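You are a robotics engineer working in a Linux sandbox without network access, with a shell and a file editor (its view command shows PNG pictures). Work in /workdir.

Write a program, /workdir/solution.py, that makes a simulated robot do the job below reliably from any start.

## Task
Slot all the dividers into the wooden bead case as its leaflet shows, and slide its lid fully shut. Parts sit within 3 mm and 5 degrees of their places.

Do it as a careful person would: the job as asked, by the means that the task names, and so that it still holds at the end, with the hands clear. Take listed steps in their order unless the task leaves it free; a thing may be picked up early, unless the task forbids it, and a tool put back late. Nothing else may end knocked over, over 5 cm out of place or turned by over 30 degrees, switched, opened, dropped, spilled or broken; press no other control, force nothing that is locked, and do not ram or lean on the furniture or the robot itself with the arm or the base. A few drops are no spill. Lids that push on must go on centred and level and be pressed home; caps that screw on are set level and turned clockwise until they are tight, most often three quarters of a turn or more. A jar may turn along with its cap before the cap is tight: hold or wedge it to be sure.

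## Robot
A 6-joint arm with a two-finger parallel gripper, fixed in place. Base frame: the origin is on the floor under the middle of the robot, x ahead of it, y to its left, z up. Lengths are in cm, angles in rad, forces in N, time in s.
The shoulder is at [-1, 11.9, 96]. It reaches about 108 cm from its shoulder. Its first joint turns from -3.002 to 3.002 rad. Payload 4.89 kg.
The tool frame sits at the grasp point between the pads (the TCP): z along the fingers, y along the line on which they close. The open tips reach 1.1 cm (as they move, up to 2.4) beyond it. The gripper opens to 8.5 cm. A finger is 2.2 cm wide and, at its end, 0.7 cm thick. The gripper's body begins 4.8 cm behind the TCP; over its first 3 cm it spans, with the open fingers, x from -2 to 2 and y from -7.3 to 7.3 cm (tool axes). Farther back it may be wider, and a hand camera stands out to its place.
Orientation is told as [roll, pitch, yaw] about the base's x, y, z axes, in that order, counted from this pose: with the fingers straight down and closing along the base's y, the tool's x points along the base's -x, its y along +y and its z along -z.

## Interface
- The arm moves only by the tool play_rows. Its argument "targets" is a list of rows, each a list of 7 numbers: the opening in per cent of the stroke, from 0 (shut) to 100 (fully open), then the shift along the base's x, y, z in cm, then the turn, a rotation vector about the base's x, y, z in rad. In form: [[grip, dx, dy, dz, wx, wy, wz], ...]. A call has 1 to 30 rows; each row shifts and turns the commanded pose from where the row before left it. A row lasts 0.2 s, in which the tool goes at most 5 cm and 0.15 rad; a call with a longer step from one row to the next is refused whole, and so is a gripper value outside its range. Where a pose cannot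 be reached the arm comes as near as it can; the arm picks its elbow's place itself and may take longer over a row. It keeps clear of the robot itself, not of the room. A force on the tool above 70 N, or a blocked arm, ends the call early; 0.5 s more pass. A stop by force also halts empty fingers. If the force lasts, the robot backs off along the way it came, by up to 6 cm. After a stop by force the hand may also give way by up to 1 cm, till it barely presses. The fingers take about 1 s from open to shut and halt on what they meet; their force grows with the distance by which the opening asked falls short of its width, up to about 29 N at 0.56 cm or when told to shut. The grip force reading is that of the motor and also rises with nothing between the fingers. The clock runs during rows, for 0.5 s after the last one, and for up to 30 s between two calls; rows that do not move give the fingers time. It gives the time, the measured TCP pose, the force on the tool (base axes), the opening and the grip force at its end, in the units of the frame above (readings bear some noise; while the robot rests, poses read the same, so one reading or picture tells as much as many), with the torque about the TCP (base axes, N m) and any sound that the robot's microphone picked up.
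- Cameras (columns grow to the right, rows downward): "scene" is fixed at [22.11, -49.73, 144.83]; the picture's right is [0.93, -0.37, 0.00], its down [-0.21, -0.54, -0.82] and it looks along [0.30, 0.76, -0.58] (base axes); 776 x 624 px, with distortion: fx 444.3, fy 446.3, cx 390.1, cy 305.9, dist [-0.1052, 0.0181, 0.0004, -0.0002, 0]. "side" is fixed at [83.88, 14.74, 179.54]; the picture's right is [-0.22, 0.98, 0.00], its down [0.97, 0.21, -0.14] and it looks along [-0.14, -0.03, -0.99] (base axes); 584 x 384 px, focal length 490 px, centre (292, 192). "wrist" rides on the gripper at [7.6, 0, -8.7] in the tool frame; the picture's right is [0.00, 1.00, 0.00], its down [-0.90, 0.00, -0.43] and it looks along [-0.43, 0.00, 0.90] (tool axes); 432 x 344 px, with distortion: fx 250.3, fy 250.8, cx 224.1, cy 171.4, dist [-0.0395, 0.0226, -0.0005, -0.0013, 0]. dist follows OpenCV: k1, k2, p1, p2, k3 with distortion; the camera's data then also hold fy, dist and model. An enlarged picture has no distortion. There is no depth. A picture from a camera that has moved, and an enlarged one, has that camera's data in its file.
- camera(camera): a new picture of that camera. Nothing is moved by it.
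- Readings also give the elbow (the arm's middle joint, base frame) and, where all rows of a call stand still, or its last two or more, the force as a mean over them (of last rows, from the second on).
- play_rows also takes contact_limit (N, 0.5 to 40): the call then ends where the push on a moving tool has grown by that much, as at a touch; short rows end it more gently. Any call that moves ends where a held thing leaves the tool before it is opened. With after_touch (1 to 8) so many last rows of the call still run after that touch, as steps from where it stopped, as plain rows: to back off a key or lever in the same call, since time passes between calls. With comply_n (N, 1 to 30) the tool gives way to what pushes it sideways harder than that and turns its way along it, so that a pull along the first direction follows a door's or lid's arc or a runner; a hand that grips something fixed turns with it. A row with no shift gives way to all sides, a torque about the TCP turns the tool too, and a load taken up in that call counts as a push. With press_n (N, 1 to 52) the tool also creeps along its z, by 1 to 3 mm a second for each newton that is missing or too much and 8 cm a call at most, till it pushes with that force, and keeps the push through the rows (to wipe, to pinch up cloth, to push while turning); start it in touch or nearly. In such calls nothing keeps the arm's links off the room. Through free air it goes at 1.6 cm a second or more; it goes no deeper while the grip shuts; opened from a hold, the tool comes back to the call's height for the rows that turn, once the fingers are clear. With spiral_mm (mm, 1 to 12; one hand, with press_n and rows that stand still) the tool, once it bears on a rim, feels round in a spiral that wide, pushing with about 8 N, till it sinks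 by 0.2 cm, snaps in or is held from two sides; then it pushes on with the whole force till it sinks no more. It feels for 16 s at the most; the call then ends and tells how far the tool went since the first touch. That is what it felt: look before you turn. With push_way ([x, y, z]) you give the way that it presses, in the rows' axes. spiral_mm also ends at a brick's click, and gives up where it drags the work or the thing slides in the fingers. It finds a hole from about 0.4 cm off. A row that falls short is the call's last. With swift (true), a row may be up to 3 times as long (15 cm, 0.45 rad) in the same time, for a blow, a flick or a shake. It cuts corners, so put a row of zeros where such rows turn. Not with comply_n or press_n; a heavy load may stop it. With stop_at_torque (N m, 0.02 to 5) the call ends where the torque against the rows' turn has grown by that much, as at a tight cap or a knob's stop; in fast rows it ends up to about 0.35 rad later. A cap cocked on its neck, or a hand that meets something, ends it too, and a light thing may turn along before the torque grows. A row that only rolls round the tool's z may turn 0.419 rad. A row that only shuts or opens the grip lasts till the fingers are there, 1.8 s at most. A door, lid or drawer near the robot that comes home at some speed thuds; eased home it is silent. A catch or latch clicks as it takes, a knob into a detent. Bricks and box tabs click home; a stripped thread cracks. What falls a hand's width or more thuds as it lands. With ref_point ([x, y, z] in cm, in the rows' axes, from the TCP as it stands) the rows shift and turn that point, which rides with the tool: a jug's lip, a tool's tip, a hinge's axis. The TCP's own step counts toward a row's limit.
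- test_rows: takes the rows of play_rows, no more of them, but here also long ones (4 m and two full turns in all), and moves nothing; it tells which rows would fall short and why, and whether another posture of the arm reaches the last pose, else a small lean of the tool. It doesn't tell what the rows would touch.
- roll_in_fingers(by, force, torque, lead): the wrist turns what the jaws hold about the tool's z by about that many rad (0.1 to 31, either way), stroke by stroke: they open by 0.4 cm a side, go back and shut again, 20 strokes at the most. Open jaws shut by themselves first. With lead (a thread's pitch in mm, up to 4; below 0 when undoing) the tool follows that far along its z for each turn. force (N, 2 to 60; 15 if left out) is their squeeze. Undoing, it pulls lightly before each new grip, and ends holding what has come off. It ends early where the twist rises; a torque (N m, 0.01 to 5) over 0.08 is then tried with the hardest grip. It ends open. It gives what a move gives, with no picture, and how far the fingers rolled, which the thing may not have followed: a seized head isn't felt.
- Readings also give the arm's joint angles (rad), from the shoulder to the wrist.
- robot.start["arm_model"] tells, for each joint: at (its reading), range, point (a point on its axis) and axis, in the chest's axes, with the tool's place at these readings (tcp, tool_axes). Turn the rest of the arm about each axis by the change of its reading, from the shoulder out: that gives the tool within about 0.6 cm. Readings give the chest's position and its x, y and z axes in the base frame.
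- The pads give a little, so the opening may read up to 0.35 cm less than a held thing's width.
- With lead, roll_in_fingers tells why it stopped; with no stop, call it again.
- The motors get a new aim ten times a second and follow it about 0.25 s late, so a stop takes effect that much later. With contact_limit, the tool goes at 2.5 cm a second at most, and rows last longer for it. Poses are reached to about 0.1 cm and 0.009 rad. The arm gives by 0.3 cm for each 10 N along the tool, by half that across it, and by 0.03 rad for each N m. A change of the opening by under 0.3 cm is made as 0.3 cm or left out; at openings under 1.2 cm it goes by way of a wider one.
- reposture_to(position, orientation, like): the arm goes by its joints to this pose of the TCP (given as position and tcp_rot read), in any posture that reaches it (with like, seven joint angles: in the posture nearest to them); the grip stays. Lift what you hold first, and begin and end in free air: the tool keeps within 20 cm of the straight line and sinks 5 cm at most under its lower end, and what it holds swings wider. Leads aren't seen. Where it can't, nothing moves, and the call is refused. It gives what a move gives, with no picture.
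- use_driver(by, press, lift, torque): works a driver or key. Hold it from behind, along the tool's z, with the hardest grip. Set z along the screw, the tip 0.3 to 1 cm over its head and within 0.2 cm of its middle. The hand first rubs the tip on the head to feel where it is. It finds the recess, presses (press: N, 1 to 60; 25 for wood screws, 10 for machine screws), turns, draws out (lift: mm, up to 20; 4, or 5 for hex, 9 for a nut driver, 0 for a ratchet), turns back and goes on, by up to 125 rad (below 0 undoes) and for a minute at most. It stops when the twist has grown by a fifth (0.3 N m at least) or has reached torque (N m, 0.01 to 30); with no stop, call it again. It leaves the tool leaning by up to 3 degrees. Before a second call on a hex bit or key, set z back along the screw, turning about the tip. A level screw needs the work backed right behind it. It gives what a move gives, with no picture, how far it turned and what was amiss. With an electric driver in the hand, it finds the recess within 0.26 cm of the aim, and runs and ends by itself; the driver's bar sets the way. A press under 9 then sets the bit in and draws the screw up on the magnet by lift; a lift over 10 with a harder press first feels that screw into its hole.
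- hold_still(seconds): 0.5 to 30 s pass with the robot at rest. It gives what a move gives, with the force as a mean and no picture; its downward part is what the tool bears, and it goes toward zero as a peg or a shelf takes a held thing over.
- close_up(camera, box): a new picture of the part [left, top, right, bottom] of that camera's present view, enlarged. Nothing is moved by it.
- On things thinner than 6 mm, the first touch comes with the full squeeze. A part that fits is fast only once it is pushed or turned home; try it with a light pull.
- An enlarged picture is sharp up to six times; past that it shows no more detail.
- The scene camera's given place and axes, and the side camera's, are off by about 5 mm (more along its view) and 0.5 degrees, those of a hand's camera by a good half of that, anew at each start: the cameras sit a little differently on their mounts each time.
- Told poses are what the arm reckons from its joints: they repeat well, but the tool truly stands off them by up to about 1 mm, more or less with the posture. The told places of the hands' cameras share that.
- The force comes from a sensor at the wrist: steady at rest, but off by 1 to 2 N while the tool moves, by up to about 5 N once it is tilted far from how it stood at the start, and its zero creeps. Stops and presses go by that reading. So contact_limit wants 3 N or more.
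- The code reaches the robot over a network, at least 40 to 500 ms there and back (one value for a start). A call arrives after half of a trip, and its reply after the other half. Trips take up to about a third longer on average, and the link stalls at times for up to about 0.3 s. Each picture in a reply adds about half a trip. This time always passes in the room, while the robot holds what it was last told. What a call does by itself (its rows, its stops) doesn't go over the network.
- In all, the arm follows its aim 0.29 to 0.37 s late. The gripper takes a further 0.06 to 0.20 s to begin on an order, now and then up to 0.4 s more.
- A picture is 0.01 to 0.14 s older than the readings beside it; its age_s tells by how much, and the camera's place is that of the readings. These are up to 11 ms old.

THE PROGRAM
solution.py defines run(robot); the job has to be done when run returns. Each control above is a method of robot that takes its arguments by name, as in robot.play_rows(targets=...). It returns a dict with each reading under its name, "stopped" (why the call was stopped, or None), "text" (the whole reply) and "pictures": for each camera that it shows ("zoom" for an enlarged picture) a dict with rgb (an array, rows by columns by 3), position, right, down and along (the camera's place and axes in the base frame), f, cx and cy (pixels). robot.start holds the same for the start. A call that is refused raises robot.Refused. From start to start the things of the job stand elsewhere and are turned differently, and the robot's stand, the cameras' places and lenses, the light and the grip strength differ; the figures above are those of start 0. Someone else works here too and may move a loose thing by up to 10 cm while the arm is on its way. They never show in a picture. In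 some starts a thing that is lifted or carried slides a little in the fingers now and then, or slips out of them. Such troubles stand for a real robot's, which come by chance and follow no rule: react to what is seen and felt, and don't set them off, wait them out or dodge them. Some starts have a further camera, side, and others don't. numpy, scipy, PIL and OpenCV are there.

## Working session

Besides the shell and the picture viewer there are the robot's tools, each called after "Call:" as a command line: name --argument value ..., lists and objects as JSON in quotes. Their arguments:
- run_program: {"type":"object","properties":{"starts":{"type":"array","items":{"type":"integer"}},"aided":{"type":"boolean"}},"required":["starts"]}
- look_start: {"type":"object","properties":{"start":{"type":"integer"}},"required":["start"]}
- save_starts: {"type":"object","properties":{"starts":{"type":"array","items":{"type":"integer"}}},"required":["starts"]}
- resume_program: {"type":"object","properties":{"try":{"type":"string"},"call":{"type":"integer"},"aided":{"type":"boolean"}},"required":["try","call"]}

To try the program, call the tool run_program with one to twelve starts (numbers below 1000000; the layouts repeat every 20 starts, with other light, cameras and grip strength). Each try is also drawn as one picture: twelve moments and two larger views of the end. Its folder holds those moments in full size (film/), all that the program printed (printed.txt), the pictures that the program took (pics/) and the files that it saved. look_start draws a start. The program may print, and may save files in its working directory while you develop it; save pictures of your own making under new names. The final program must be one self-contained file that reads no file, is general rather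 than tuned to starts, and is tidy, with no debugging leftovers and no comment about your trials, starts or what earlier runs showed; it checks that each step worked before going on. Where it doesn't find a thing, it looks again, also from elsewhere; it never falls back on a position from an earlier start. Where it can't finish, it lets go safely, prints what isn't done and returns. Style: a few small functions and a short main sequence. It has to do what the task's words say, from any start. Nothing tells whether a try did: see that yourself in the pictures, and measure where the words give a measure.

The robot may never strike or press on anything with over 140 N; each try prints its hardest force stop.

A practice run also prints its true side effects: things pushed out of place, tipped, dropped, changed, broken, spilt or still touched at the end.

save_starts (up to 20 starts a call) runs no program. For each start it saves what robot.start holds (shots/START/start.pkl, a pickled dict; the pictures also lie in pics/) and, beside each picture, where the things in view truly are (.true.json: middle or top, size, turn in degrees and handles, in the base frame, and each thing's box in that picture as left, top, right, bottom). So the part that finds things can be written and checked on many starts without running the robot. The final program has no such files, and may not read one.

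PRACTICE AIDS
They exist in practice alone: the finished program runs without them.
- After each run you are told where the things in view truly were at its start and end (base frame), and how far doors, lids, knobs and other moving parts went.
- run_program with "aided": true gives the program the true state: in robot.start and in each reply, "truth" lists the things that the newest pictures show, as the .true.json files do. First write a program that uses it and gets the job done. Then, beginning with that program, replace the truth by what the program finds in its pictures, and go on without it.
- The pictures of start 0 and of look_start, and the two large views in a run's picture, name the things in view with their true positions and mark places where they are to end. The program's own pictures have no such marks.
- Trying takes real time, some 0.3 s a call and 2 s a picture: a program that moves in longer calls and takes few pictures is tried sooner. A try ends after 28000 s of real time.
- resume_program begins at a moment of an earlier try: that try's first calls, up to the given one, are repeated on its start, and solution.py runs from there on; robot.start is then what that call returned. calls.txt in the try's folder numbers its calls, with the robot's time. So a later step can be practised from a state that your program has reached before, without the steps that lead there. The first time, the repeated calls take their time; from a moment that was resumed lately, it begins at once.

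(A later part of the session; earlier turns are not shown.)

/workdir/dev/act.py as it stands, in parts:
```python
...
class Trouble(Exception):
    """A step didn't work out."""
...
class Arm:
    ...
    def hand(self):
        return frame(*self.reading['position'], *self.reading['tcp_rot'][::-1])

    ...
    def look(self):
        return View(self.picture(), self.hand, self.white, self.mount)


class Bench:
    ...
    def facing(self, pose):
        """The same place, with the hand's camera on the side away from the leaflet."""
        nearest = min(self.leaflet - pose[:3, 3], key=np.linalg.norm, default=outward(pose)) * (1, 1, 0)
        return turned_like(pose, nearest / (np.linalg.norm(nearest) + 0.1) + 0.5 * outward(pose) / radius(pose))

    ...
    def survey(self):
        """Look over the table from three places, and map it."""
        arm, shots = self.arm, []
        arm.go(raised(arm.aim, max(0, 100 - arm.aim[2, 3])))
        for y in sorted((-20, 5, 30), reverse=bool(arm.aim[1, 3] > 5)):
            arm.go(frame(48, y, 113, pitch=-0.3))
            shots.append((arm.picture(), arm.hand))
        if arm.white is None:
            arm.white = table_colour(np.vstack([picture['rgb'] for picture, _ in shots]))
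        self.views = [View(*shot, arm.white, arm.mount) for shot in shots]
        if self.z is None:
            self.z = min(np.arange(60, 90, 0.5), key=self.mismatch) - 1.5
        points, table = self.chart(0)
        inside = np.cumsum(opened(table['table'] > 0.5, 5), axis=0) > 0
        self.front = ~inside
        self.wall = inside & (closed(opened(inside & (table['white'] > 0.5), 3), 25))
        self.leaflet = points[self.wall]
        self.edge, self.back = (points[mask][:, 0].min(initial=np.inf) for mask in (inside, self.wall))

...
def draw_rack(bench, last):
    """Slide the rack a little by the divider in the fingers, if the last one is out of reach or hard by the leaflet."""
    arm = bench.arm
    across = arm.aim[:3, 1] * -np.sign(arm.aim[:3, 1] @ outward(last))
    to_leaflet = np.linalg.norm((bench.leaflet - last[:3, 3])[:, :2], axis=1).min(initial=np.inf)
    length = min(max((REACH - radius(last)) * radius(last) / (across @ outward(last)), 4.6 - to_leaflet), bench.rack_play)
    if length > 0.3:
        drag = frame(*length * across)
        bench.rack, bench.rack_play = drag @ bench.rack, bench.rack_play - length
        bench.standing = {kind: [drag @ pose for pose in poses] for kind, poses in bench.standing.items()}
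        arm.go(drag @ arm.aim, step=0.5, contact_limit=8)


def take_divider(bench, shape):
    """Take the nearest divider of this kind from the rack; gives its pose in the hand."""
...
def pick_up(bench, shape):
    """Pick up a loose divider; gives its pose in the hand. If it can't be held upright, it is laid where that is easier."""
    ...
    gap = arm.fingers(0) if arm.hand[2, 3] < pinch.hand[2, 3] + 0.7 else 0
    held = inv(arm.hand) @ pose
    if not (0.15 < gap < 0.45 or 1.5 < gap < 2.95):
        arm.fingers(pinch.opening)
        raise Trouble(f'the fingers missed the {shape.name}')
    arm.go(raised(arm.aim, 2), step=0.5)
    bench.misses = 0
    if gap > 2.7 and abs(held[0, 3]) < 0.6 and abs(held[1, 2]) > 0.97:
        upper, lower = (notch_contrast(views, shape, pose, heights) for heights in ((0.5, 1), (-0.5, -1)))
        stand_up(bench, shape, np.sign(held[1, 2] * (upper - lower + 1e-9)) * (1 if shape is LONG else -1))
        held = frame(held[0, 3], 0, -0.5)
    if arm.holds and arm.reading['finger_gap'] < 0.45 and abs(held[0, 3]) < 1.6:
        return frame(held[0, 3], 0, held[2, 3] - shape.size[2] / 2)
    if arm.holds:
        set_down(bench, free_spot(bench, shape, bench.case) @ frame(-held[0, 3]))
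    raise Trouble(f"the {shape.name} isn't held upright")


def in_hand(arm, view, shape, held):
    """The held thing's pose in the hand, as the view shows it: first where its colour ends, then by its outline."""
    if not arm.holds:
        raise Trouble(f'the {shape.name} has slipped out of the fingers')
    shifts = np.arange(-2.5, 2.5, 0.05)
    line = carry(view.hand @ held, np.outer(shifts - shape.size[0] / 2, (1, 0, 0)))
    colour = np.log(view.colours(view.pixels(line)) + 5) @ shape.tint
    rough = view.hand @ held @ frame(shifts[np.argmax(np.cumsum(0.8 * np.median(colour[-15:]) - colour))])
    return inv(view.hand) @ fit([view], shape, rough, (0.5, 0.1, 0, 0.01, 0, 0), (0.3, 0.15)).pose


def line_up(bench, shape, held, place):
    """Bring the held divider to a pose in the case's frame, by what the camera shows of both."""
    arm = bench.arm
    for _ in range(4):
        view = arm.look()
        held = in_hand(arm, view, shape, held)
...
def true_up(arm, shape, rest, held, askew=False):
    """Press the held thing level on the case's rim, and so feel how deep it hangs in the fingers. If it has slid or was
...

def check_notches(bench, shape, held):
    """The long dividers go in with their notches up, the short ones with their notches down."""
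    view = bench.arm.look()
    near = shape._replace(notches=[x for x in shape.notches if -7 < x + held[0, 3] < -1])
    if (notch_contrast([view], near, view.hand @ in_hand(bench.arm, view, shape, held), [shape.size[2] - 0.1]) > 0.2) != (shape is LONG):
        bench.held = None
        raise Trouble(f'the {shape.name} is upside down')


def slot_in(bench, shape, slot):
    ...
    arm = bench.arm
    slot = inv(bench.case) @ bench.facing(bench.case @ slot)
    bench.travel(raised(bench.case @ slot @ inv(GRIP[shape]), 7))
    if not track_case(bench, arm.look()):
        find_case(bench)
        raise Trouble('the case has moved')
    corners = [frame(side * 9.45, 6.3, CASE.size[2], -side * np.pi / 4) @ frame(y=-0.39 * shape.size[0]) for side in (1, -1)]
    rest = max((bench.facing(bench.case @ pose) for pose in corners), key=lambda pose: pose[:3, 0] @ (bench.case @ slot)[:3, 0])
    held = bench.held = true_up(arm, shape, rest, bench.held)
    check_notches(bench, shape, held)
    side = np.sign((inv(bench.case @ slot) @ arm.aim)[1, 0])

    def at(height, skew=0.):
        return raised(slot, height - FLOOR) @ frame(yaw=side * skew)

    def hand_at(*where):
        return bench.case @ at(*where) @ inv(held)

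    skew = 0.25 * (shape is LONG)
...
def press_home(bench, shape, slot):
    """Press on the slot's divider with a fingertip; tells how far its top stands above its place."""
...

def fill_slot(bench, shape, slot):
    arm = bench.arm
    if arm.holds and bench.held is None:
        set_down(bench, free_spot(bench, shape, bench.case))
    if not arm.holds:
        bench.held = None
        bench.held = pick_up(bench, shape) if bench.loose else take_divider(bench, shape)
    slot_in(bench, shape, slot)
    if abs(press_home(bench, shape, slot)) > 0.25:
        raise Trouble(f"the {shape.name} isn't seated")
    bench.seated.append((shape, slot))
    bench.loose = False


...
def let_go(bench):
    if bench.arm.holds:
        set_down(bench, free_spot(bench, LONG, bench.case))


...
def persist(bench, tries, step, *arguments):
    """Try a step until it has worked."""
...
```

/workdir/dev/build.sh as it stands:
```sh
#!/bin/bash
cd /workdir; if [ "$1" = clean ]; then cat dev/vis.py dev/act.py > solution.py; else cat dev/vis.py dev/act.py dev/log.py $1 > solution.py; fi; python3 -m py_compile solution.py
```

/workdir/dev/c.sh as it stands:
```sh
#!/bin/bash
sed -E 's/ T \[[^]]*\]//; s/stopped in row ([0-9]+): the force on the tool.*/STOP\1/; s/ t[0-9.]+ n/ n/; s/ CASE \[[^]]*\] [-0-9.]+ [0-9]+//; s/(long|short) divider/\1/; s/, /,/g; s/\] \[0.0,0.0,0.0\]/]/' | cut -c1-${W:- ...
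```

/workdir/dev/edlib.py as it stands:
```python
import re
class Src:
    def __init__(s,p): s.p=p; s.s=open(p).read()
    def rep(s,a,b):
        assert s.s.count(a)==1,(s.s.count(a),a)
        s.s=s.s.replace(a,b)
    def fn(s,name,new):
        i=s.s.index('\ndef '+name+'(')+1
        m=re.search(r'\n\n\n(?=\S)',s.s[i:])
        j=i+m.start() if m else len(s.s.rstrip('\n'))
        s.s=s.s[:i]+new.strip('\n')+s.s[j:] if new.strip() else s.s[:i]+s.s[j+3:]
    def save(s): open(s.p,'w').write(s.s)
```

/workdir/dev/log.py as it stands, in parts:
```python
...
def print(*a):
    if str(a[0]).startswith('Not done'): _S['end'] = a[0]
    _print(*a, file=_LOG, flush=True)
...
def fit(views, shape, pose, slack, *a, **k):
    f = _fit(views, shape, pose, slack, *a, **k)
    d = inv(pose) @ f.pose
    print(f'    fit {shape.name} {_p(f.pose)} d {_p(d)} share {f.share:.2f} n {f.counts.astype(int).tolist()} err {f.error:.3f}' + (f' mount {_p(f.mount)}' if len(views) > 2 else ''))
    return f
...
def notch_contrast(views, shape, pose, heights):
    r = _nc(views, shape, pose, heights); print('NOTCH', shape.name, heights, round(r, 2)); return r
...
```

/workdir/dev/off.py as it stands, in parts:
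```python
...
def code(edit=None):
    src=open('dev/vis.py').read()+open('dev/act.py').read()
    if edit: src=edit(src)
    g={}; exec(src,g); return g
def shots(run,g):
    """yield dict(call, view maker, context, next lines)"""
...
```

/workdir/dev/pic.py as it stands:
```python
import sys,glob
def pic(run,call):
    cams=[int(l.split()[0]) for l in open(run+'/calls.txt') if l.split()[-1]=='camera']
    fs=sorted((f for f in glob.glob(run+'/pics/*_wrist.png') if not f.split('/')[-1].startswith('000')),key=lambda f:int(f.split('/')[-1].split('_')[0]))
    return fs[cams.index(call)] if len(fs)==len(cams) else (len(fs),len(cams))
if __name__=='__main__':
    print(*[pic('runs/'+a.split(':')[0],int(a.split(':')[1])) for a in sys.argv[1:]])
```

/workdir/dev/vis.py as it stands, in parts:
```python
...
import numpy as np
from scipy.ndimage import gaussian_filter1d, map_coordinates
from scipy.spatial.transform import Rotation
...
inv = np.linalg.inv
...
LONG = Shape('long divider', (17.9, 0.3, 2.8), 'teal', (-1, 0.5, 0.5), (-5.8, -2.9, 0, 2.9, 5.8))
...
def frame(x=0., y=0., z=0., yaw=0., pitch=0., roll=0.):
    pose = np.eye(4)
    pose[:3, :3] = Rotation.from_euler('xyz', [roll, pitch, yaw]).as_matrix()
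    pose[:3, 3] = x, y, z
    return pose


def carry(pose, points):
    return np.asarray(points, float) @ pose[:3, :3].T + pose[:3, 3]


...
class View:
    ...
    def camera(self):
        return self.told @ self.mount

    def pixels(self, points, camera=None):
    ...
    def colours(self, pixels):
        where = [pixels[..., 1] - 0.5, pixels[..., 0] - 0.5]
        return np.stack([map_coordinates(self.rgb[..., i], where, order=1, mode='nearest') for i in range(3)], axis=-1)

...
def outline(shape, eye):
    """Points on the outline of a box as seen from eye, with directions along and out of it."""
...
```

View /tmp/m.png

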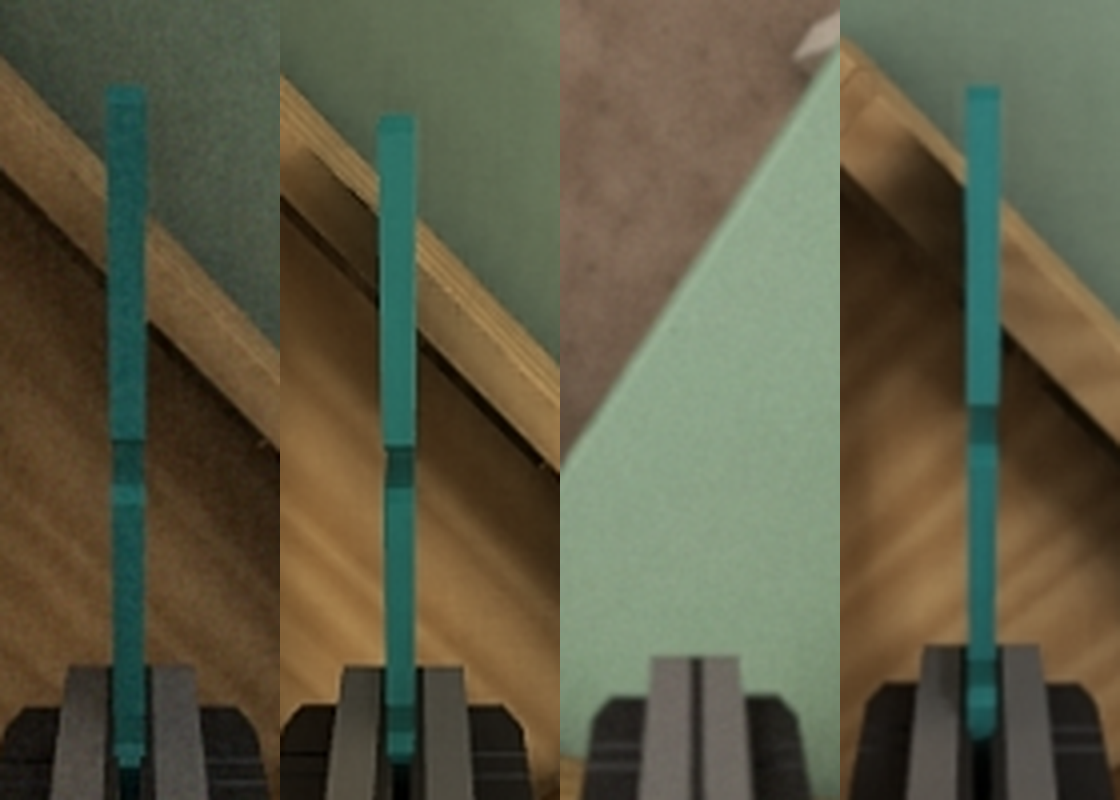

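```bash
cd /workdir; cat > dev/t9.py <<'EOF'
import sys,re,glob,json; sys.path.insert(0,'dev')
import numpy as np, off
from PIL import Image
from pic import pic
g=off.code(); frame,carry,inv=g['frame'],g['carry'],np.linalg.inv
def measures(view,shape,pose):
    held=inv(view.hand)@pose
    notches=[x for x in shape.notches if -7 < x + held[0, 3] < -1]
    near=shape._replace(notches=notches)
    old=g['notch_contrast']([view],near,pose,[2.7])
    out=[old]
    n=min(notches)
    x=np.arange(-0.7,0.71,0.04)
    pts=np.stack(np.broadcast_arrays(n+x[:,None],np.array([-0.05,0,0.05])[None],2.75),-1)
    c=view.colours(view.pixels(carry(pose,pts))).mean(1)
    for s in (np.log(np.maximum(c@shape.tint,5)),np.log(c.sum(1))):
        s=g['gaussian_filter1d'](s,1.5); s=s-np.polyval(np.polyfit(x,s,1),x); out.append(np.ptp(s))
    return out
rows=[]
for run in sorted(glob.glob('runs/01[5-9]*')+glob.glob('runs/020*')):
    try:
      for s in off.shots(run,g):
        if len(s['next'])==2 and s['next'][1].startswith('NOTCH') and '[2.' in s['next'][1]:
            m=re.match(r'    fit (\w+) divider (\[[^]]*\]) (\[[^]]*\])',s['next'][0])
            shape=g['LONG'] if m[1]=='long' else g['SHORT']
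            pose=frame(*eval(m[2]),*np.radians(eval(m[3])))
            rows.append((m[1],*np.round(measures(s['view'](),shape,pose),2),run[5:],s['call']))
    except Exception as e: print(run,repr(e))
for k in ('long','short'):
    R=sorted(r for r in rows if r[0]==k)
    for j in (1,2,3): print(k,j,' '.join(f'{r[j]:.2f}' for r in R))
# 129
run='runs/021_start129'
def load(f):
    d=json.load(open(f[:-3]+'json')); d['rgb']=np.array(Image.open(f).convert('RGB')); d.setdefault('f',d.get('fx')); return d
white=g['table_colour'](np.vstack([load(pic(run,c))['rgb'] for c in (3,5,7)]))
ref=next(off.shots(sorted(glob.glob('runs/020*'))[0],g))['view'](); cam_in_hand=inv(ref.hand)@ref.told
v=g['View'](load(pic(run,44)),None,white,np.eye(4)); v.hand=v.told@inv(cam_in_hand)
class A: holds=True
held=g['in_hand'](A,v,g['LONG'],g['GRIP'][g['LONG']]); print(held[:3,3],measures(v,g['LONG'],v.hand@held))
EOF
python3 dev/t9.py
```

```text
runs/015_start46 ValueError('min() iterable argument is empty')
runs/018_start106 ValueError('min() iterable argument is empty')
long 1 0.00 0.00 0.00 0.00 0.00 0.00 0.00 0.00 0.00 0.00 0.00 0.00 0.00 0.01 0.01 0.01 0.01 0.22 0.22 0.24 0.26 0.27 0.27 0.28 0.28 0.29 0.29 0.29 0.29 0.30 0.30 0.31 0.31 0.31 0.31 0.31 0.31 0.32 0.32 0.32 0.32 0.32 0.32 0.32 0.33 0.33 0.33 0.34 0.34 0.35 0.36 0.36 0.37 0.37 0.37 0.40 0.40 0.41 0.42 0.44
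long 2 0.02 0.02 0.03 0.03 0.03 0.03 0.03 0.03 0.03 0.03 0.04 0.05 0.06 0.02 0.02 0.04 0.05 0.49 0.54 0.54 0.51 0.57 0.81 0.51 0.54 0.60 0.64 0.65 0.66 0.72 0.85 0.56 0.66 0.70 0.71 0.74 1.04 0.56 0.57 0.60 0.69 0.69 0.75 0.76 0.64 0.66 1.04 0.74 0.80 0.92 0.73 0.89 0.74 0.86 0.96 1.08 1.12 0.78 1.12 0.97
long 3 0.01 0.02 0.01 0.01 0.02 0.02 0.02 0.02 0.02 0.02 0.03 0.03 0.03 0.02 0.03 0.03 0.03 0.42 0.38 0.43 0.42 0.47 0.73 0.41 0.44 0.57 0.46 0.53 0.62 0.43 0.71 0.53 0.51 0.58 0.60 0.43 0.94 0.50 0.51 0.56 0.58 0.62 0.64 0.62 0.60 0.56 0.87 0.51 0.64 0.87 0.66 0.40 0.66 0.43 0.85 1.02 0.91 0.70 0.89 0.79
short 1 0.00 0.00 0.00 0.00 0.00 0.00 0.00 0.00 0.00 0.00 0.00 0.00 0.00 0.00 0.00 0.00 0.00 0.00 0.00 0.00 0.00 0.00 0.00 0.00 0.00 0.00 0.00 0.00 0.00 0.00 0.00 0.00 0.00 0.00 0.00 0.00 0.00 0.00 0.00 0.00 0.00 0.00 0.00 0.00 0.00 0.00 0.00 0.00 0.00 0.00 0.00 0.00 0.00 0.00 0.00 0.00 0.00 0.00 0.00 0.00 0.00 0.00 0.00 0.00 0.00 0.00 0.00 0.00 0.00 0.00 0.00 0.00 0.00 0.00 0.00 0.00 0.00 0.00 0.00 0.00 0.00 0.00 0.00 0.00 0.00 0.00 0.00 0.00 0.00 0.00 0.00 0.00 0.00 0.00 0.00
short 2 0.03 0.04 0.04 0.05 0.05 0.06 0.07 0.07 0.07 0.07 0.08 0.08 0.10 0.14 0.15 0.18 0.20 0.24 0.24 0.25 0.27 0.27 0.28 0.28 0.28 0.28 0.28 0.28 0.29 0.29 0.29 0.29 0.30 0.30 0.31 0.32 0.32 0.32 0.33 0.33 0.33 0.33 0.34 0.34 0.35 0.35 0.35 0.35 0.35 0.36 0.37 0.37 0.37 0.38 0.39 0.40 0.40 0.40 0.40 0.41 0.41 0.42 0.43 0.44 0.47 0.51 0.56 0.60 0.61 0.61 0.64 0.84 0.88 0.90 0.96 1.02 1.02 1.06 1.07 1.08 1.09 1.10 1.12 1.14 1.16 1.16 1.17 1.19 1.20 1.21 1.22 1.24 1.31 1.32 1.42
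short 3 0.03 0.04 0.06 0.05 0.07 0.10 0.07 0.07 0.08 0.09 0.08 0.10 0.09 0.14 0.12 0.18 0.18 0.18 0.23 0.24 0.23 0.26 0.24 0.24 0.24 0.27 0.28 0.33 0.26 0.29 0.32 0.34 0.28 0.31 0.35 0.27 0.34 0.39 0.29 0.31 0.32 0.39 0.38 0.39 0.29 0.30 0.34 0.34 0.39 0.39 0.36 0.38 0.39 0.37 0.35 0.34 0.35 0.35 0.47 0.42 0.42 0.38 0.42 0.38 0.48 0.55 0.55 0.74 0.70 0.78 0.88 0.93 1.03 1.26 1.36 1.11 1.12 1.33 1.06 1.27 1.11 1.13 1.35 1.36 1.42 1.47 1.52 1.44 1.48 1.51 1.36 1.09 1.57 1.45 1.53
[ 1.21778917 -0.08624329 -3.        ] [np.float64(0.18429222474697443), np.float64(0.47583091066961947), np.float64(0.4496839707422353)]<string>:266: RuntimeWarning: Mean of empty slice.
numpy/_core/_methods.py:136: RuntimeWarning: invalid value encountered in divide
  ret = um.true_divide(
```

```bash
cd /workdir; cat > /tmp/e3.py <<'EOF'
import sys; sys.path.insert(0,'dev')
from edlib import Src
s=Src('dev/act.py')
s.fn('in_hand','''
def in_hand(arm, view, shape, held):
    """The held thing's pose in the hand, as the view shows it: first where its colour ends, then by its outline."""
    if not arm.holds:
        raise Trouble(f'the {shape.name} has slipped out of the fingers')
    pose = view.hand @ held
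    x = np.arange(-2.5, 2.5, 0.05) - shape.size[0] / 2
    eye = carry(inv(pose), view.camera[:3, 3])
    pixels = view.pixels(carry(pose, np.c_[x, 0 * x, shape.size[2] * (x < eye[0])]))
    shown = pixels[:, 1] > 1
    colour = np.log(view.colours(pixels[shown]) + 5) @ shape.tint
    end = np.argmax(np.cumsum(0.8 * np.median(colour[-15:]) - colour))
    shift = x[shown][end] + shape.size[0] / 2
    rough = pose @ frame(shift if end else min(shift, 0))
    return inv(view.hand) @ fit([view], shape, rough, (0.5, 0.1, 0, 0.01, 0, 0), (0.3, 0.15)).pose
''')
s.fn('check_notches','''
def check_notches(arm, shape, held):
    """The long dividers go in with their notches up, the short ones with their notches down."""
    view = arm.look()
    near = shape._replace(notches=[x for x in shape.notches if -7 < x + held[0, 3] < -1])
    contrast = notch_contrast([view], near, view.hand @ in_hand(arm, view, shape, held), [shape.size[2] - 0.1])
    if (contrast > 0.07) != (shape is LONG):
        raise Trouble(f'the {shape.name} is upside down')
''')
s.rep('''    arm = bench.arm
    slot = inv(bench.case) @ bench.facing(bench.case @ slot)
''','''    arm = bench.arm
    if bench.held is None or not arm.holds:
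        raise Trouble(f"the {shape.name} isn't held as it should be")
    slot = inv(bench.case) @ bench.facing(bench.case @ slot)
''')
s.rep('''    held = bench.held = true_up(arm, shape, rest, bench.held)
    check_notches(bench, shape, held)
''','''    held, bench.held = bench.held, None
    held = true_up(arm, shape, rest, held)
    check_notches(arm, shape, held)
    bench.held = held
''')
s.fn('fill_slot','''
def fill_slot(bench, shape, slot):
    let_go(bench)
    bench.held = pick_up(bench, shape) if bench.loose else take_divider(bench, shape)
    persist(bench, 3, slot_in, shape, slot)
    if abs(press_home(bench, shape, slot)) > 0.25:
        raise Trouble(f"the {shape.name} isn't seated")
    bench.seated.append((shape, slot))
    bench.loose = False
''')
s.save()
EOF
python3 /tmp/e3.py; dev/build.sh; cat > dev/t10.py <<'EOF'
import sys,re,glob,json; sys.path.insert(0,'dev')
import numpy as np, off
g=off.code(); frame,carry,inv=g['frame'],g['carry'],np.linalg.inv
class A: holds=True
D=[];N=[]
for run in sorted(glob.glob('runs/01[5-9]*')+glob.glob('runs/020*')):
    try:
      for s in off.shots(run,g):
        m=re.match(r'    fit (long divider|short divider|lid) (\[[^]]*\]) (\[[^]]*\])',s['next'][0])
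        if m and s['ctx'].startswith('true_up'):
            shape={'long':g['LONG'],'shor':g['SHORT'],'lid':g['HANDLE']}[m[1][:4]]
            pose=frame(*eval(m[2]),*np.radians(eval(m[3]))); v=s['view'](); held=inv(v.hand)@pose
            for dx in (-1.2,0,1.2):
                h=g['in_hand'](A,v,shape,held@frame(dx)); d=(h-held)[0,3]
                D.append(d)
                if abs(d)>0.12: print(run,s['call'],m[1],held[:3,3].round(2),dx,round(d,2))
            if shape is g['LONG'] and s['next'][1].startswith('NOTCH'):
                N.append((float(s['next'][1].split()[-1]),round(g['notch_contrast']([v],shape._replace(notches=[-2.9]),pose,[2.7]),2)))
    except ValueError as e: print(run,repr(e))
print(len(D),np.percentile(np.abs(D),[50,90,99])); print([(a,float(b)) for a,b in sorted(N)])
EOF
python3 dev/t10.py 2>&1 | tail -40
```

```text
runs/017_start60 372 long divider [ 0.1   0.01 -1.88] 0 0.19
runs/017_start60 372 long divider [ 0.1   0.01 -1.88] 1.2 0.4
runs/017_start62 118 long divider [ 0.01  0.02 -1.6 ] -1.2 -1.2
runs/017_start62 152 long divider [ 0.05  0.01 -1.67] -1.2 -1.2
runs/017_start62 192 long divider [ 0.03  0.03 -1.39] -1.2 -1.2
runs/017_start62 227 long divider [ 0.02 -0.02 -1.7 ] -1.2 -1.2
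runs/017_start62 262 long divider [ 0.02  0.01 -1.39] -1.2 -1.2
runs/017_start62 262 long divider [ 0.02  0.01 -1.39] 1.2 0.15
runs/017_start62 297 long divider [-0.04 -0.   -1.39] -1.2 -1.2
runs/017_start62 297 long divider [-0.04 -0.   -1.39] 1.2 0.2
runs/017_start62 332 long divider [ 0.09  0.01 -1.38] -1.2 -1.2
runs/017_start62 367 long divider [ 0.1  -0.04 -1.72] -1.2 -1.2
runs/017_start62 407 long divider [ 0.02 -0.04 -1.39] -1.2 -1.2
runs/017_start62 442 long divider [ 0.09 -0.04 -1.7 ] -1.2 -1.2
runs/017_start65 63 long divider [ 0.02 -0.07 -1.82] -1.2 -1.2
runs/017_start65 63 long divider [ 0.02 -0.07 -1.82] 1.2 0.4
runs/018_start106 224 short divider [ 0.39  0.01 -2.92] -1.2 0.73
runs/018_start106 224 short divider [ 0.39  0.01 -2.92] 0 0.73
runs/018_start106 224 short divider [ 0.39  0.01 -2.92] 1.2 0.73
runs/018_start106 226 short divider [ 0.18  0.01 -2.92] -1.2 0.89
runs/018_start106 226 short divider [ 0.18  0.01 -2.92] 0 0.89
runs/018_start106 226 short divider [ 0.18  0.01 -2.92] 1.2 0.89
runs/018_start106 228 short divider [ 0.39 -0.02 -2.92] -1.2 0.72
runs/018_start106 228 short divider [ 0.39 -0.02 -2.92] 0 0.72
runs/018_start106 228 short divider [ 0.39 -0.02 -2.92] 1.2 0.72
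runs/018_start106 240 short divider [ 0.41  0.01 -2.83] -1.2 0.74
runs/018_start106 240 short divider [ 0.41  0.01 -2.83] 0 0.74
runs/018_start106 240 short divider [ 0.41  0.01 -2.83] 1.2 0.74
runs/018_start106 242 short divider [ 0.35  0.01 -2.83] -1.2 0.81
runs/018_start106 242 short divider [ 0.35  0.01 -2.83] 0 0.82
runs/018_start106 242 short divider [ 0.35  0.01 -2.83] 1.2 0.82
runs/018_start106 244 short divider [ 0.41 -0.01 -2.83] -1.2 0.69
runs/018_start106 244 short divider [ 0.41 -0.01 -2.83] 0 0.69
runs/018_start106 244 short divider [ 0.41 -0.01 -2.83] 1.2 0.69
runs/018_start106 255 short divider [ 0.58  0.   -2.72] -1.2 0.58
runs/018_start106 255 short divider [ 0.58  0.   -2.72] 0 0.58
runs/018_start106 255 short divider [ 0.58  0.   -2.72] 1.2 0.58
runs/020_start108 211 short divider [ 0.46 -0.   -2.93] 1.2 -0.49
1686 [0.00567431 0.01299309 1.19975904]
[(0.0, 0.0), (0.0, 0.0), (0.0, 0.0), (0.0, 0.0), (0.0, 0.0), (0.0, 0.0), (0.0, 0.0), (0.0, 0.0), (0.0, 0.0), (0.0, 0.0), (0.0, 0.0), (0.0, 0.0), (0.0, 0.0), (0.0, 0.0), (0.01, 0.0), (0.01, 0.0), (0.02, 0.0), (0.21, 0.09), (0.23, 0.05), (0.24, 0.06), (0.26, 0.12), (0.27, 0.05), (0.27, 0.14), (0.28, 0.18), (0.28, 0.18), (0.29, 0.13), (0.29, 0.14), (0.29, 0.15), (0.29, 0.17), (0.3, 0.04), (0.3, 0.11), (0.3, 0.14), (0.3, 0.17), (0.31, 0.0), (0.31, 0.16), (0.31, 0.16), (0.31, 0.2), (0.31, 0.25), (0.32, 0.05), (0.32, 0.16), (0.32, 0.18), (0.32, 0.18), (0.32, 0.2), (0.33, 0.12), (0.33, 0.14), (0.33, 0.2), (0.33, 0.23), (0.34, 0.13), (0.35, 0.19), (0.35, 0.2), (0.36, 0.18), (0.36, 0.2), (0.36, 0.3), (0.37, 0.14), (0.37, 0.31), (0.41, 0.17), (0.41, 0.18), (0.41, 0.3), (0.42, 0.19), (0.44, 0.24)]
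```

Call:
run_program --starts '[135,129]' --aided true

```text
start 135: the program ran to its end; ended at 714 s after 366 calls; force stops 0; side effects: none; picture: runs/022_start135/film.png
truly, at the start (base frame, cm): wooden bead case middle [61.7, 9.2, 76.1], turned -158.0 degrees; long divider middle [71.4, 34.2, 76.0], turned -91.0 degrees; long divider middle [80.4, 34.1, 76.0], turned -91.0 degrees; short divider middle [65.4, 34.3, 76.0], turned -91.0 degrees; short divider middle [68.4, 34.3, 76.0], turned -91.0 degrees; short divider middle [74.4, 34.2, 76.0], turned -91.0 degrees; short divider middle [77.4, 34.1, 76.0], turned -91.0 degrees; short divider middle [83.4, 34.1, 76.0], turned -91.0 degrees; sliding lid middle [62.8, -12.1, 74.9], turned 12.0 degrees; case leaflet middle [83.0, 1.0, 88.9], turned -83.0 degrees; sample stand middle [77.1, -30.5, 82.3], turned -70.0 degrees; pink melon bead middle [60.1, -41.0, 75.8], turned -90.0 degrees; gold spacer bead middle [65.3, -41.0, 75.4], turned -90.0 degrees; purple round bead middle [70.5, -41.0, 75.7], turned -90.0 degrees; pin board middle [67.9, -41.0, 74.7], turned -90.0 degrees
truly, at the end (base frame, cm): wooden bead case middle [61.8, 8.7, 76.1], turned -159.0 degrees; long divider middle [62.5, 6.9, 75.8], turned 21.0 degrees; long divider middle [61.1, 10.5, 75.8], turned 21.0 degrees; short divider middle [67.2, 10.8, 75.8], turned -69.0 degrees; short divider middle [56.4, 6.6, 75.8], turned -69.0 degrees; short divider middle [64.5, 9.8, 75.8], turned -69.0 degrees; short divider middle [59.1, 7.6, 75.8], turned -69.0 degrees; short divider middle [61.8, 8.7, 75.8], turned -69.0 degrees; sliding lid middle [61.7, 8.9, 78.2], turned -159.0 degrees; case leaflet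 middle [84.7, 1.5, 88.9], turned -88.0 degrees; divider rack middle [75.0, 34.2, 74.8], turned -93.0 degrees
FINISHED
3 troubles

start 129: the program ran to its end; ended at 648 s after 326 calls; force stops 0; side effects: none; picture: runs/022_start129/film.png
truly, at the start (base frame, cm): wooden bead case middle [70.3, -6.6, 76.1], turned 51.0 degrees; long divider middle [69.1, 19.2, 76.0], turned -91.0 degrees; long divider middle [78.1, 19.1, 76.0], turned -91.0 degrees; short divider middle [63.1, 19.3, 76.0], turned -91.0 degrees; short divider middle [66.1, 19.2, 76.0], turned -91.0 degrees; short divider middle [72.1, 19.1, 76.0], turned -91.0 degrees; short divider middle [75.1, 19.1, 76.0], turned -91.0 degrees; short divider middle [81.1, 19.0, 76.0], turned -91.0 degrees; sliding lid middle [66.9, -29.4, 74.9], turned -171.0 degrees; pink melon bead middle [65.1, -56.0, 75.8], turned -90.0 degrees; sample stand middle [82.1, -45.5, 82.3], turned -70.0 degrees; gold spacer bead middle [70.3, -56.0, 75.4], turned -90.0 degrees
truly, at the end (base frame, cm): wooden bead case middle [66.1, -6.2, 76.1], turned 23.0 degrees; long divider middle [65.4, -4.5, 75.8], turned -157.0 degrees; long divider middle [66.8, -8.0, 75.8], turned -157.0 degrees; short divider middle [60.8, -8.5, 75.8], turned 113.0 degrees; short divider middle [71.4, -4.0, 75.8], turned 113.0 degrees; short divider middle [63.4, -7.3, 75.8], turned 113.0 degrees; short divider middle [68.8, -5.1, 75.8], turned 113.0 degrees; short divider middle [66.1, -6.2, 75.8], turned 112.0 degrees; sliding lid middle [66.2, -6.5, 78.2], turned 23.0 degrees; case leaflet middle [90.2, 1.4, 88.9], turned -91.0 degrees; divider rack middle [71.8, 19.1, 74.8], turned -91.0 degrees; sample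 stand middle [82.1, -45.5, 82.3], turned -70.0 degrees
FINISHED
0 troubles
```

```bash
cd /workdir; grep -nE "^(MOVED|! TROUBLE)" runs/022*/log.txt; n=$(grep -n "^MOVED case leaflet" runs/022_start135/log.txt | head -1 | cut -d: -f1); sed -n "$((n-25)),$((n+3))p" runs/022_start135/log.txt | dev/c.sh; n=$(grep -n "^MOVED case leaflet" runs/022_start129/log.txt | head -1 | cut -d: -f1); sed -n "$((n-25)),$((n+3))p" runs/022_start129/log.txt | dev/c.sh
```

```text
runs/022_start129/log.txt:348:MOVED case leaflet [0.3, 0.0, 0.0, -0.2, 0.0] since 211
runs/022_start135/log.txt:57:MOVED divider rack [0.2, 0.0, 0.0, 0.0, 0.0] since 34
runs/022_start135/log.txt:115:MOVED case leaflet [0.3, 0.1, 0.0, -0.2, 0.0] since 70
runs/022_start135/log.txt:174:MOVED divider rack [0.1, -0.1, 0.0, -0.2, 0.0] since 108
runs/022_start135/log.txt:279:! TROUBLE in slot_in stopped in row 6: the held thing left the tool; the commanded pose is now the measured one
runs/022_start135/log.txt:282:! TROUBLE in slot_in the short divider isn't held as it should be
runs/022_start135/log.txt:285:! TROUBLE in slot_in the short divider isn't held as it should be
runs/022_start135/log.txt:292:MOVED divider rack [0.1, 0.0, 0.0, -0.2, 0.0] since 173
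runs/022_start135/log.txt:410:MOVED case leaflet [0.9, 0.1, 0.3, 0.0, 0.6] since 256
runs/022_start135/log.txt:420:MOVED case leaflet [0.5, 0.3, -0.3, -0.8, -0.6] since 258
  62 n9 [62.98,8.0,79.61] [0.0,0.002,0.368] F [0.6,0.1,1.3] gap 0.0 STOP9
  63 n1 [62.94,8.0,80.57] [0.0,0.002,0.368] F [-0.2,-0.4,-1.0] gap 0.0 
< press_home 0.01
> fill_slot long
> take_divider long
> sight_rack long
  64 n30 [62.85,32.05,84.48] [-0.005,0.0,-1.613] F [-0.1,1.0,-0.8] gap 1.29 
  65 n8 [71.61,32.06,99.63] [-0.003,0.0,-1.613] F [-0.5,0.5,-0.7] gap 1.29 
  66 camera 
    search [(0.98,[80.5,33.9],88),(0.07,[72.4,42.0],178),(0.07,[72.1,29.4],178)]
  67 n3 [80.42,31.91,99.52] [-0.005,0.0,-1.613] F [0.4,0.0,-0.6] gap 1.29 
  68 camera 
    search [(0.88,[80.8,34.1],88),(0.05,[72.1,29.1],2),(0.05,[89.0,29.7],2)]
    search [(0.9,[66.2,34.6],88),(0.9,[66.2,34.7],88),(0.87,[75.1,34.6],88)]
  69 n8 [80.87,35.52,81.77] [-0.004,0.0,-1.611] F [0.1,0.4,0.4] gap 1.29 
  70 camera  HELD long [1.43,-0.19,-5.77] yaw -91.0 tilt 0
    fit long [80.66,33.95,74.62] [-91.7,0.0,0.0] d [0.15,-0.13,0.0] [0.3,0.0,0.0] share 1.00 n [43,6,11] err 0.071
  71 n1 [80.77,35.37,80.55] [-0.003,0.0,-1.604] F [0.2,-0.5,0.2] gap 1.29 
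  72 n7 [80.71,35.37,77.56] [-0.003,0.0,-1.604] F [0.1,0.4,-0.1] gap 1.29 
  73 n1 [80.71,35.37,77.55] [-0.003,0.0,-1.604] F [0.2,0.4,0.0] gap 0.28 
  74 n5 [80.7,35.37,79.56] [-0.003,0.0,-1.604] F [-0.8,0.2,-1.1] gap 0.28 
< take_divider [1.42,0.0,-2.93]
> slot_in long
  75 n30 [57.02,19.8,84.45] [-0.002,-0.005,0.361] F [0.8,0.3,0.5] gap 0.28 
  76 n5 [59.74,10.4,84.39] [-0.004,-0.005,0.361] F [-0.1,0.2,-0.3] gap 0.28 
MOVED case leaflet [0.3,0.1,0.0,-0.2,0.0] since 70
  77 camera  HELD long [1.35,0.03,-1.5] yaw 21.0 tilt 0
    fit case [61.76,9.19,74.02] [-158.9,0.0,0.0] d [0.01,-0.01,0.0] share 1.00 n [80,50,0] err 0.038
> true_up long
> press_home short
  203 n1 [72.34,-3.96,80.85] [-0.002,-0.003,-0.686] F [-0.6,0.4,-0.4] gap 0.0 
  204 n1 [72.34,-3.96,80.86] [-0.002,-0.003,-0.686] F [-0.6,0.5,-0.2] gap 0.0 
  205 n9 [72.34,-3.97,79.6] [-0.002,-0.003,-0.686] F [0.4,0.1,1.6] gap 0.0 STOP9
  206 n1 [72.37,-3.95,80.58] [0.0,-0.003,-0.686] F [-0.4,0.7,-0.5] gap 0.0 
< press_home 0.01
> fill_slot short
> take_divider short
> sight_rack short
  207 n30 [75.32,20.5,84.48] [0.005,0.0,1.539] F [-0.6,0.4,-0.4] gap 1.27 
  208 n5 [75.3,20.51,99.59] [0.004,0.0,1.539] F [-0.1,0.4,-0.8] gap 1.27 
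  209 camera 
    search [(0.88,[80.6,19.0],88),(0.37,[75.7,21.9],178),(0.33,[72.7,21.9],178)]
    search [(0.0,[56.6,-5.0],0),(0.0,[56.6,-4.8],0),(0.0,[56.6,-4.7],0)]
  210 n8 [80.67,18.7,81.79] [0.005,-0.002,1.539] F [0.3,0.9,-0.5] gap 1.27 
  211 camera  HELD short [0.3,-0.25,-5.79] yaw -91.0 tilt 0
    fit short [80.85,19.31,74.61] [89.3,0.0,0.0] d [0.27,-0.19,0.0] [1.3,0.0,0.0] share 1.00 n [44,6,11] err 0.094
  212 n1 [80.84,18.91,80.57] [0.004,0.0,1.559] F [0.2,0.3,-0.1] gap 1.27 
  213 n7 [80.82,18.92,77.61] [0.002,0.0,1.557] F [-0.2,0.4,0.8] gap 1.27 
  214 n1 [80.81,18.93,77.61] [0.002,0.0,1.566] F [0.2,0.1,0.3] gap 0.27 
  215 n5 [80.82,18.93,79.62] [0.002,0.0,1.566] F [0.1,0.3,-0.7] gap 0.27 
< take_divider [0.38,-0.0,-3.0]
> slot_in short
  216 n30 [70.06,-3.07,84.47] [0.002,0.004,-0.679] F [0.2,0.9,-0.4] gap 0.27 
  217 n2 [70.01,-6.18,84.33] [0.002,0.004,-0.679] F [0.1,0.3,-0.7] gap 0.27 
MOVED case leaflet [0.3,0.0,0.0,-0.2,0.0] since 211
  218 camera  HELD short [0.01,-0.03,-1.63] yaw 141.0 tilt 0
    fit case [70.36,-6.45,74.01] [50.8,0.0,0.0] d [0.0,0.01,0.0] share 0.94 n [65,91,32] err 0.115
> true_up short
```

```bash
cd /workdir; python3 - <<'EOF'
import pickle,numpy as np
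s=pickle.load(open('shots/15/start.pkl','rb'))
print(s['position'],s['tcp_rot'],s.get('elbow'))
m=s['arm_model']
for k,v in (m.items() if isinstance(m,dict) else enumerate(m)):
    if isinstance(v,list) and v and isinstance(v[0],dict):
        for j in v: print(j)
    else: print(k,v)
EOF
sed -n 395,424p runs/022_start135/log.txt | dev/c.sh; ls runs/022_start135/film
```

```text
[43.29, 30.16, 109.17] [0.0, 0.0, 0.0] [3.09, -0.52, 138.4]
at [0.39671, -0.06702, 0.0, 1.7668, 1.70013, 1.5708, 0.39671]
range [[-2.96706, 2.96706], [-1.65806, 1.95477], [0.0, 0.0], [0.03491, 2.86234], [-1.15192, 4.76475], [-2.96706, 2.96706], [-3.05433, 3.05433]]
point [[6.0, 0.0, 0.0], [0.67, 12.73, 0.0], [0.67, 12.73, 0.0], [3.1, -0.45, 42.4], [38.96, 14.57, 37.36], [34.05, 26.28, 37.36], [43.28, 30.15, 27.36]]
axis [[0.0, 0.0, 1.0], [-0.3864, 0.9223, 0.0], [0.0, 0.0, 0.0], [-0.3864, 0.9223, 0.0], [0.3864, -0.9223, 0.0], [-0.9223, -0.3864, -0.0003], [0.0003, 0.0002, -1.0]]
slides [False, False, False, False, False, False, False]
tcp [43.28, 30.15, 13.16]
tool_axes [[-1.0, -0.0001, -0.0003], [-0.0001, 1.0, 0.0002], [0.0003, 0.0002, -1.0]]
  250 n4 [58.84,8.39,80.91] [0.003,0.007,-1.199] F [-0.6,1.0,-1.3] gap 1.29 
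> press_home short
  251 n1 [59.4,8.24,80.92] [0.0,-0.005,-1.199] F [-0.6,0.3,-0.1] gap 0.0 
  252 n1 [59.4,8.24,80.92] [0.0,-0.005,-1.199] F [-0.7,0.3,-0.2] gap 0.0 
  253 n9 [59.43,8.25,79.58] [-0.002,-0.005,-1.199] F [0.2,0.3,1.2] gap 0.0 STOP9
  254 n1 [59.36,8.25,80.54] [0.0,-0.005,-1.199] F [0.0,0.1,-1.4] gap 0.0 
< press_home -0.02
> fill_slot short
> take_divider short
> sight_rack short
  255 n27 [78.07,31.71,99.6] [0.002,0.002,-1.643] F [-0.2,-0.1,-0.2] gap 1.29 
  256 camera 
    search [(0.81,[83.8,34.1],86),(0.22,[79.9,31.1],178),(0.06,[75.4,38.2],174)]
    search [(0.0,[59.8,10.1],0),(0.0,[59.8,10.2],0),(0.0,[59.8,10.4],0)]
  257 n8 [83.83,34.51,81.77] [0.0,0.0,-1.643] F [-0.1,-0.1,-0.4] gap 1.29 
MOVED case leaflet [0.9,0.1,0.3,0.0,0.6] since 256
  258 camera  HELD short [0.8,0.13,-5.77] yaw -93.0 tilt 0
    fit short [83.98,33.17,74.62] [-93.1,0.0,0.0] d [0.92,0.25,0.0] [0.9,0.0,0.0] share 1.00 n [32,6,22] err 0.158
  259 n1 [84.02,33.53,80.6] [0.002,0.002,-1.625] F [-0.5,0.1,0.2] gap 1.29 
  260 n7 [84.01,33.55,77.62] [0.002,0.002,-1.625] F [-0.4,-0.5,0.7] gap 1.29 
  261 n1 [84.0,33.55,77.58] [0.0,0.002,-1.625] F [-1.1,-0.7,0.5] gap 0.28 
  262 n5 [84.01,33.58,79.63] [0.002,0.002,-1.625] F [-0.3,0.3,-1.5] gap 0.28 
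< take_divider [0.39,0.0,-2.96]
> slot_in short
  263 n24 [61.66,9.49,84.37] [0.002,0.0,-1.208] F [-1.0,0.5,-0.3] gap 0.28 
MOVED case leaflet [0.5,0.3,-0.3,-0.8,-0.6] since 258
  264 camera  HELD short [-0.22,0.02,-1.57] yaw -69.0 tilt 0
    fit case [61.82,9.17,74.02] [-158.9,0.0,0.0] d [-0.02,-0.02,0.0] [-0.1,0.0,0.0] share 0.97 n [62,98,32] err 0.082
> true_up short
  265 n7 [56.75,4.22,83.78] [0.0,0.0,-0.424] F [-0.4,0.2,-0.7] gap 0.28 
00_0s.png
01_32s.png
02_67s.png
03_99s.png
04_125s.png
05_169s.png
06_231s.png
07_299s.png
08_383s.png
09_478s.png
10_593s.png
11_714s.png
```

```bash
cd /workdir; python3 - <<'EOF'
import pickle,numpy as np,cv2,glob
from PIL import Image
out=[]
for k in range(20):
    s=pickle.load(open(f'shots/{k}/start.pkl','rb'))
    for name in s['pictures']:
        if name=='wrist': continue
        p=s['pictures'][name]; m=s['arm_model']
        P=np.array(m['point'])+[0,0,96]; 
        R=np.array([p['right'],p['down'],p['along']]); c=np.array(p['position'])
        def px(X):
            K=np.array([[p['f'],0,p['cx']],[0,p.get('fy',p['f']),p['cy']],[0,0,1.]])
            return cv2.projectPoints(np.array(X,float).reshape(-1,3),cv2.Rodrigues(R)[0],-R@c,K,np.array(p['dist'],float) if p.get('dist') is not None else None)[0].reshape(-1,2)
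        q=px(P[4:7]); h,w=p['rgb'].shape[:2]
        if (q>30).all() and (q<[w-30,h-30]).all():
            im=cv2.resize(p['rgb'],None,fx=2,fy=2,interpolation=cv2.INTER_CUBIC)
            a=np.array(m['axis'][4]); u=np.cross(a,[0,0,1]); v=np.cross(a,u)
            for t in (-5,0,5,8):
                ring=[P[4]+a*t+5*(np.cos(f)*u+np.sin(f)*v) for f in np.linspace(0,6.29,40)]
                cv2.polylines(im,[np.int32(px(ring)*2)],True,(255,0,0) if t else (0,255,0),1)
            cx,cy=np.int32(q.mean(0)*2); im=cv2.copyMakeBorder(im,250,250,250,250,0)
            out.append(im[cy:cy+500,cx:cx+500]); print(k,name)
out=out[:4]
Image.fromarray(np.vstack([np.hstack(out[:2]),np.hstack(out[2:4])])).save('/tmp/m.png')
EOF
```

```text
0 scene
1 scene
3 side
4 scene
8 scene
11 scene
12 scene
12 side
13 scene
14 scene
16 scene
17 scene
17 side
18 scene
18 side
19 scene
```

View /tmp/m.png

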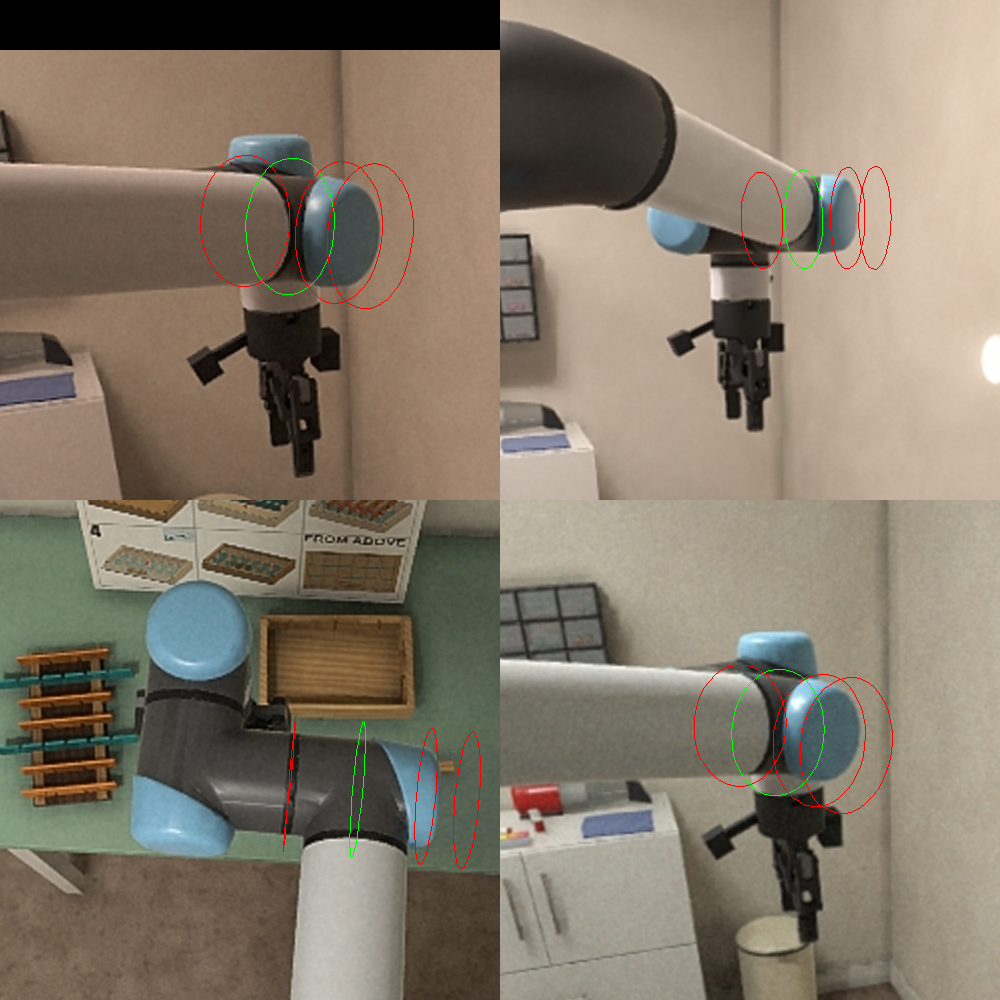

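```bash
cd /workdir; python3 - <<'EOF'
import pickle,numpy as np,cv2,glob,json
from PIL import Image
out=[]
for k in range(20):
    s=pickle.load(open(f'shots/{k}/start.pkl','rb'))
    T=[t for f in glob.glob(f'shots/{k}/pics/*.true.json') for t in (lambda d:d if isinstance(d,list) else d.get('things',d))(json.load(open(f))) if 'leaflet' in t['name']]
    if k==15: T=[dict(centre=[83,1,88.9],yaw=-83,size=[42,10.5,29.8])]
    if not T: continue
    t=T[0]; name='scene'
    p=s['pictures'][name]
    R=np.array([p['right'],p['down'],p['along']]); c=np.array(p['position'])
    def px(X):
        K=np.array([[p['f'],0,p['cx']],[0,p.get('fy',p['f']),p['cy']],[0,0,1.]])
        return cv2.projectPoints(np.array(X,float).reshape(-1,3),cv2.Rodrigues(R)[0],-R@c,K,np.array(p['dist'],float) if p.get('dist') is not None else None)[0].reshape(-1,2)
    y=np.radians(t['yaw']); ax=np.array([[np.cos(y),np.sin(y),0],[-np.sin(y),np.cos(y),0],[0,0,1]])
    from itertools import product
    C=list(product((-.5,.5),repeat=3)); q=px(np.array(C)*t['size']@ax+t['centre'])*3
    im=cv2.resize(p['rgb'],None,fx=3,fy=3,interpolation=cv2.INTER_CUBIC)
    for i in range(8):
        for j in range(i):
            if np.abs(np.subtract(C[i],C[j])).sum()==1: cv2.line(im,np.int32(q[i]),np.int32(q[j]),(255,0,0),1)
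    cx,cy=np.int32(q.mean(0)); im=cv2.copyMakeBorder(im,300,300,300,300,0)
    out.append(im[cy+50:cy+550,cx+50:cx+550]); print(k,c)
Image.fromarray(np.vstack([np.hstack(out[:3]),np.hstack(out[3:6])])).save('/tmp/m.png')
EOF
```

```text
3 [ 22.22  49.82 128.83]
7 [ 22.26  49.82 128.89]
10 [ 22.19  49.82 128.79]
13 [  5.15  64.73 128.86]
15 [ 22.22  64.83 128.81]
17 [ 40.09 -49.75 128.8 ]
```

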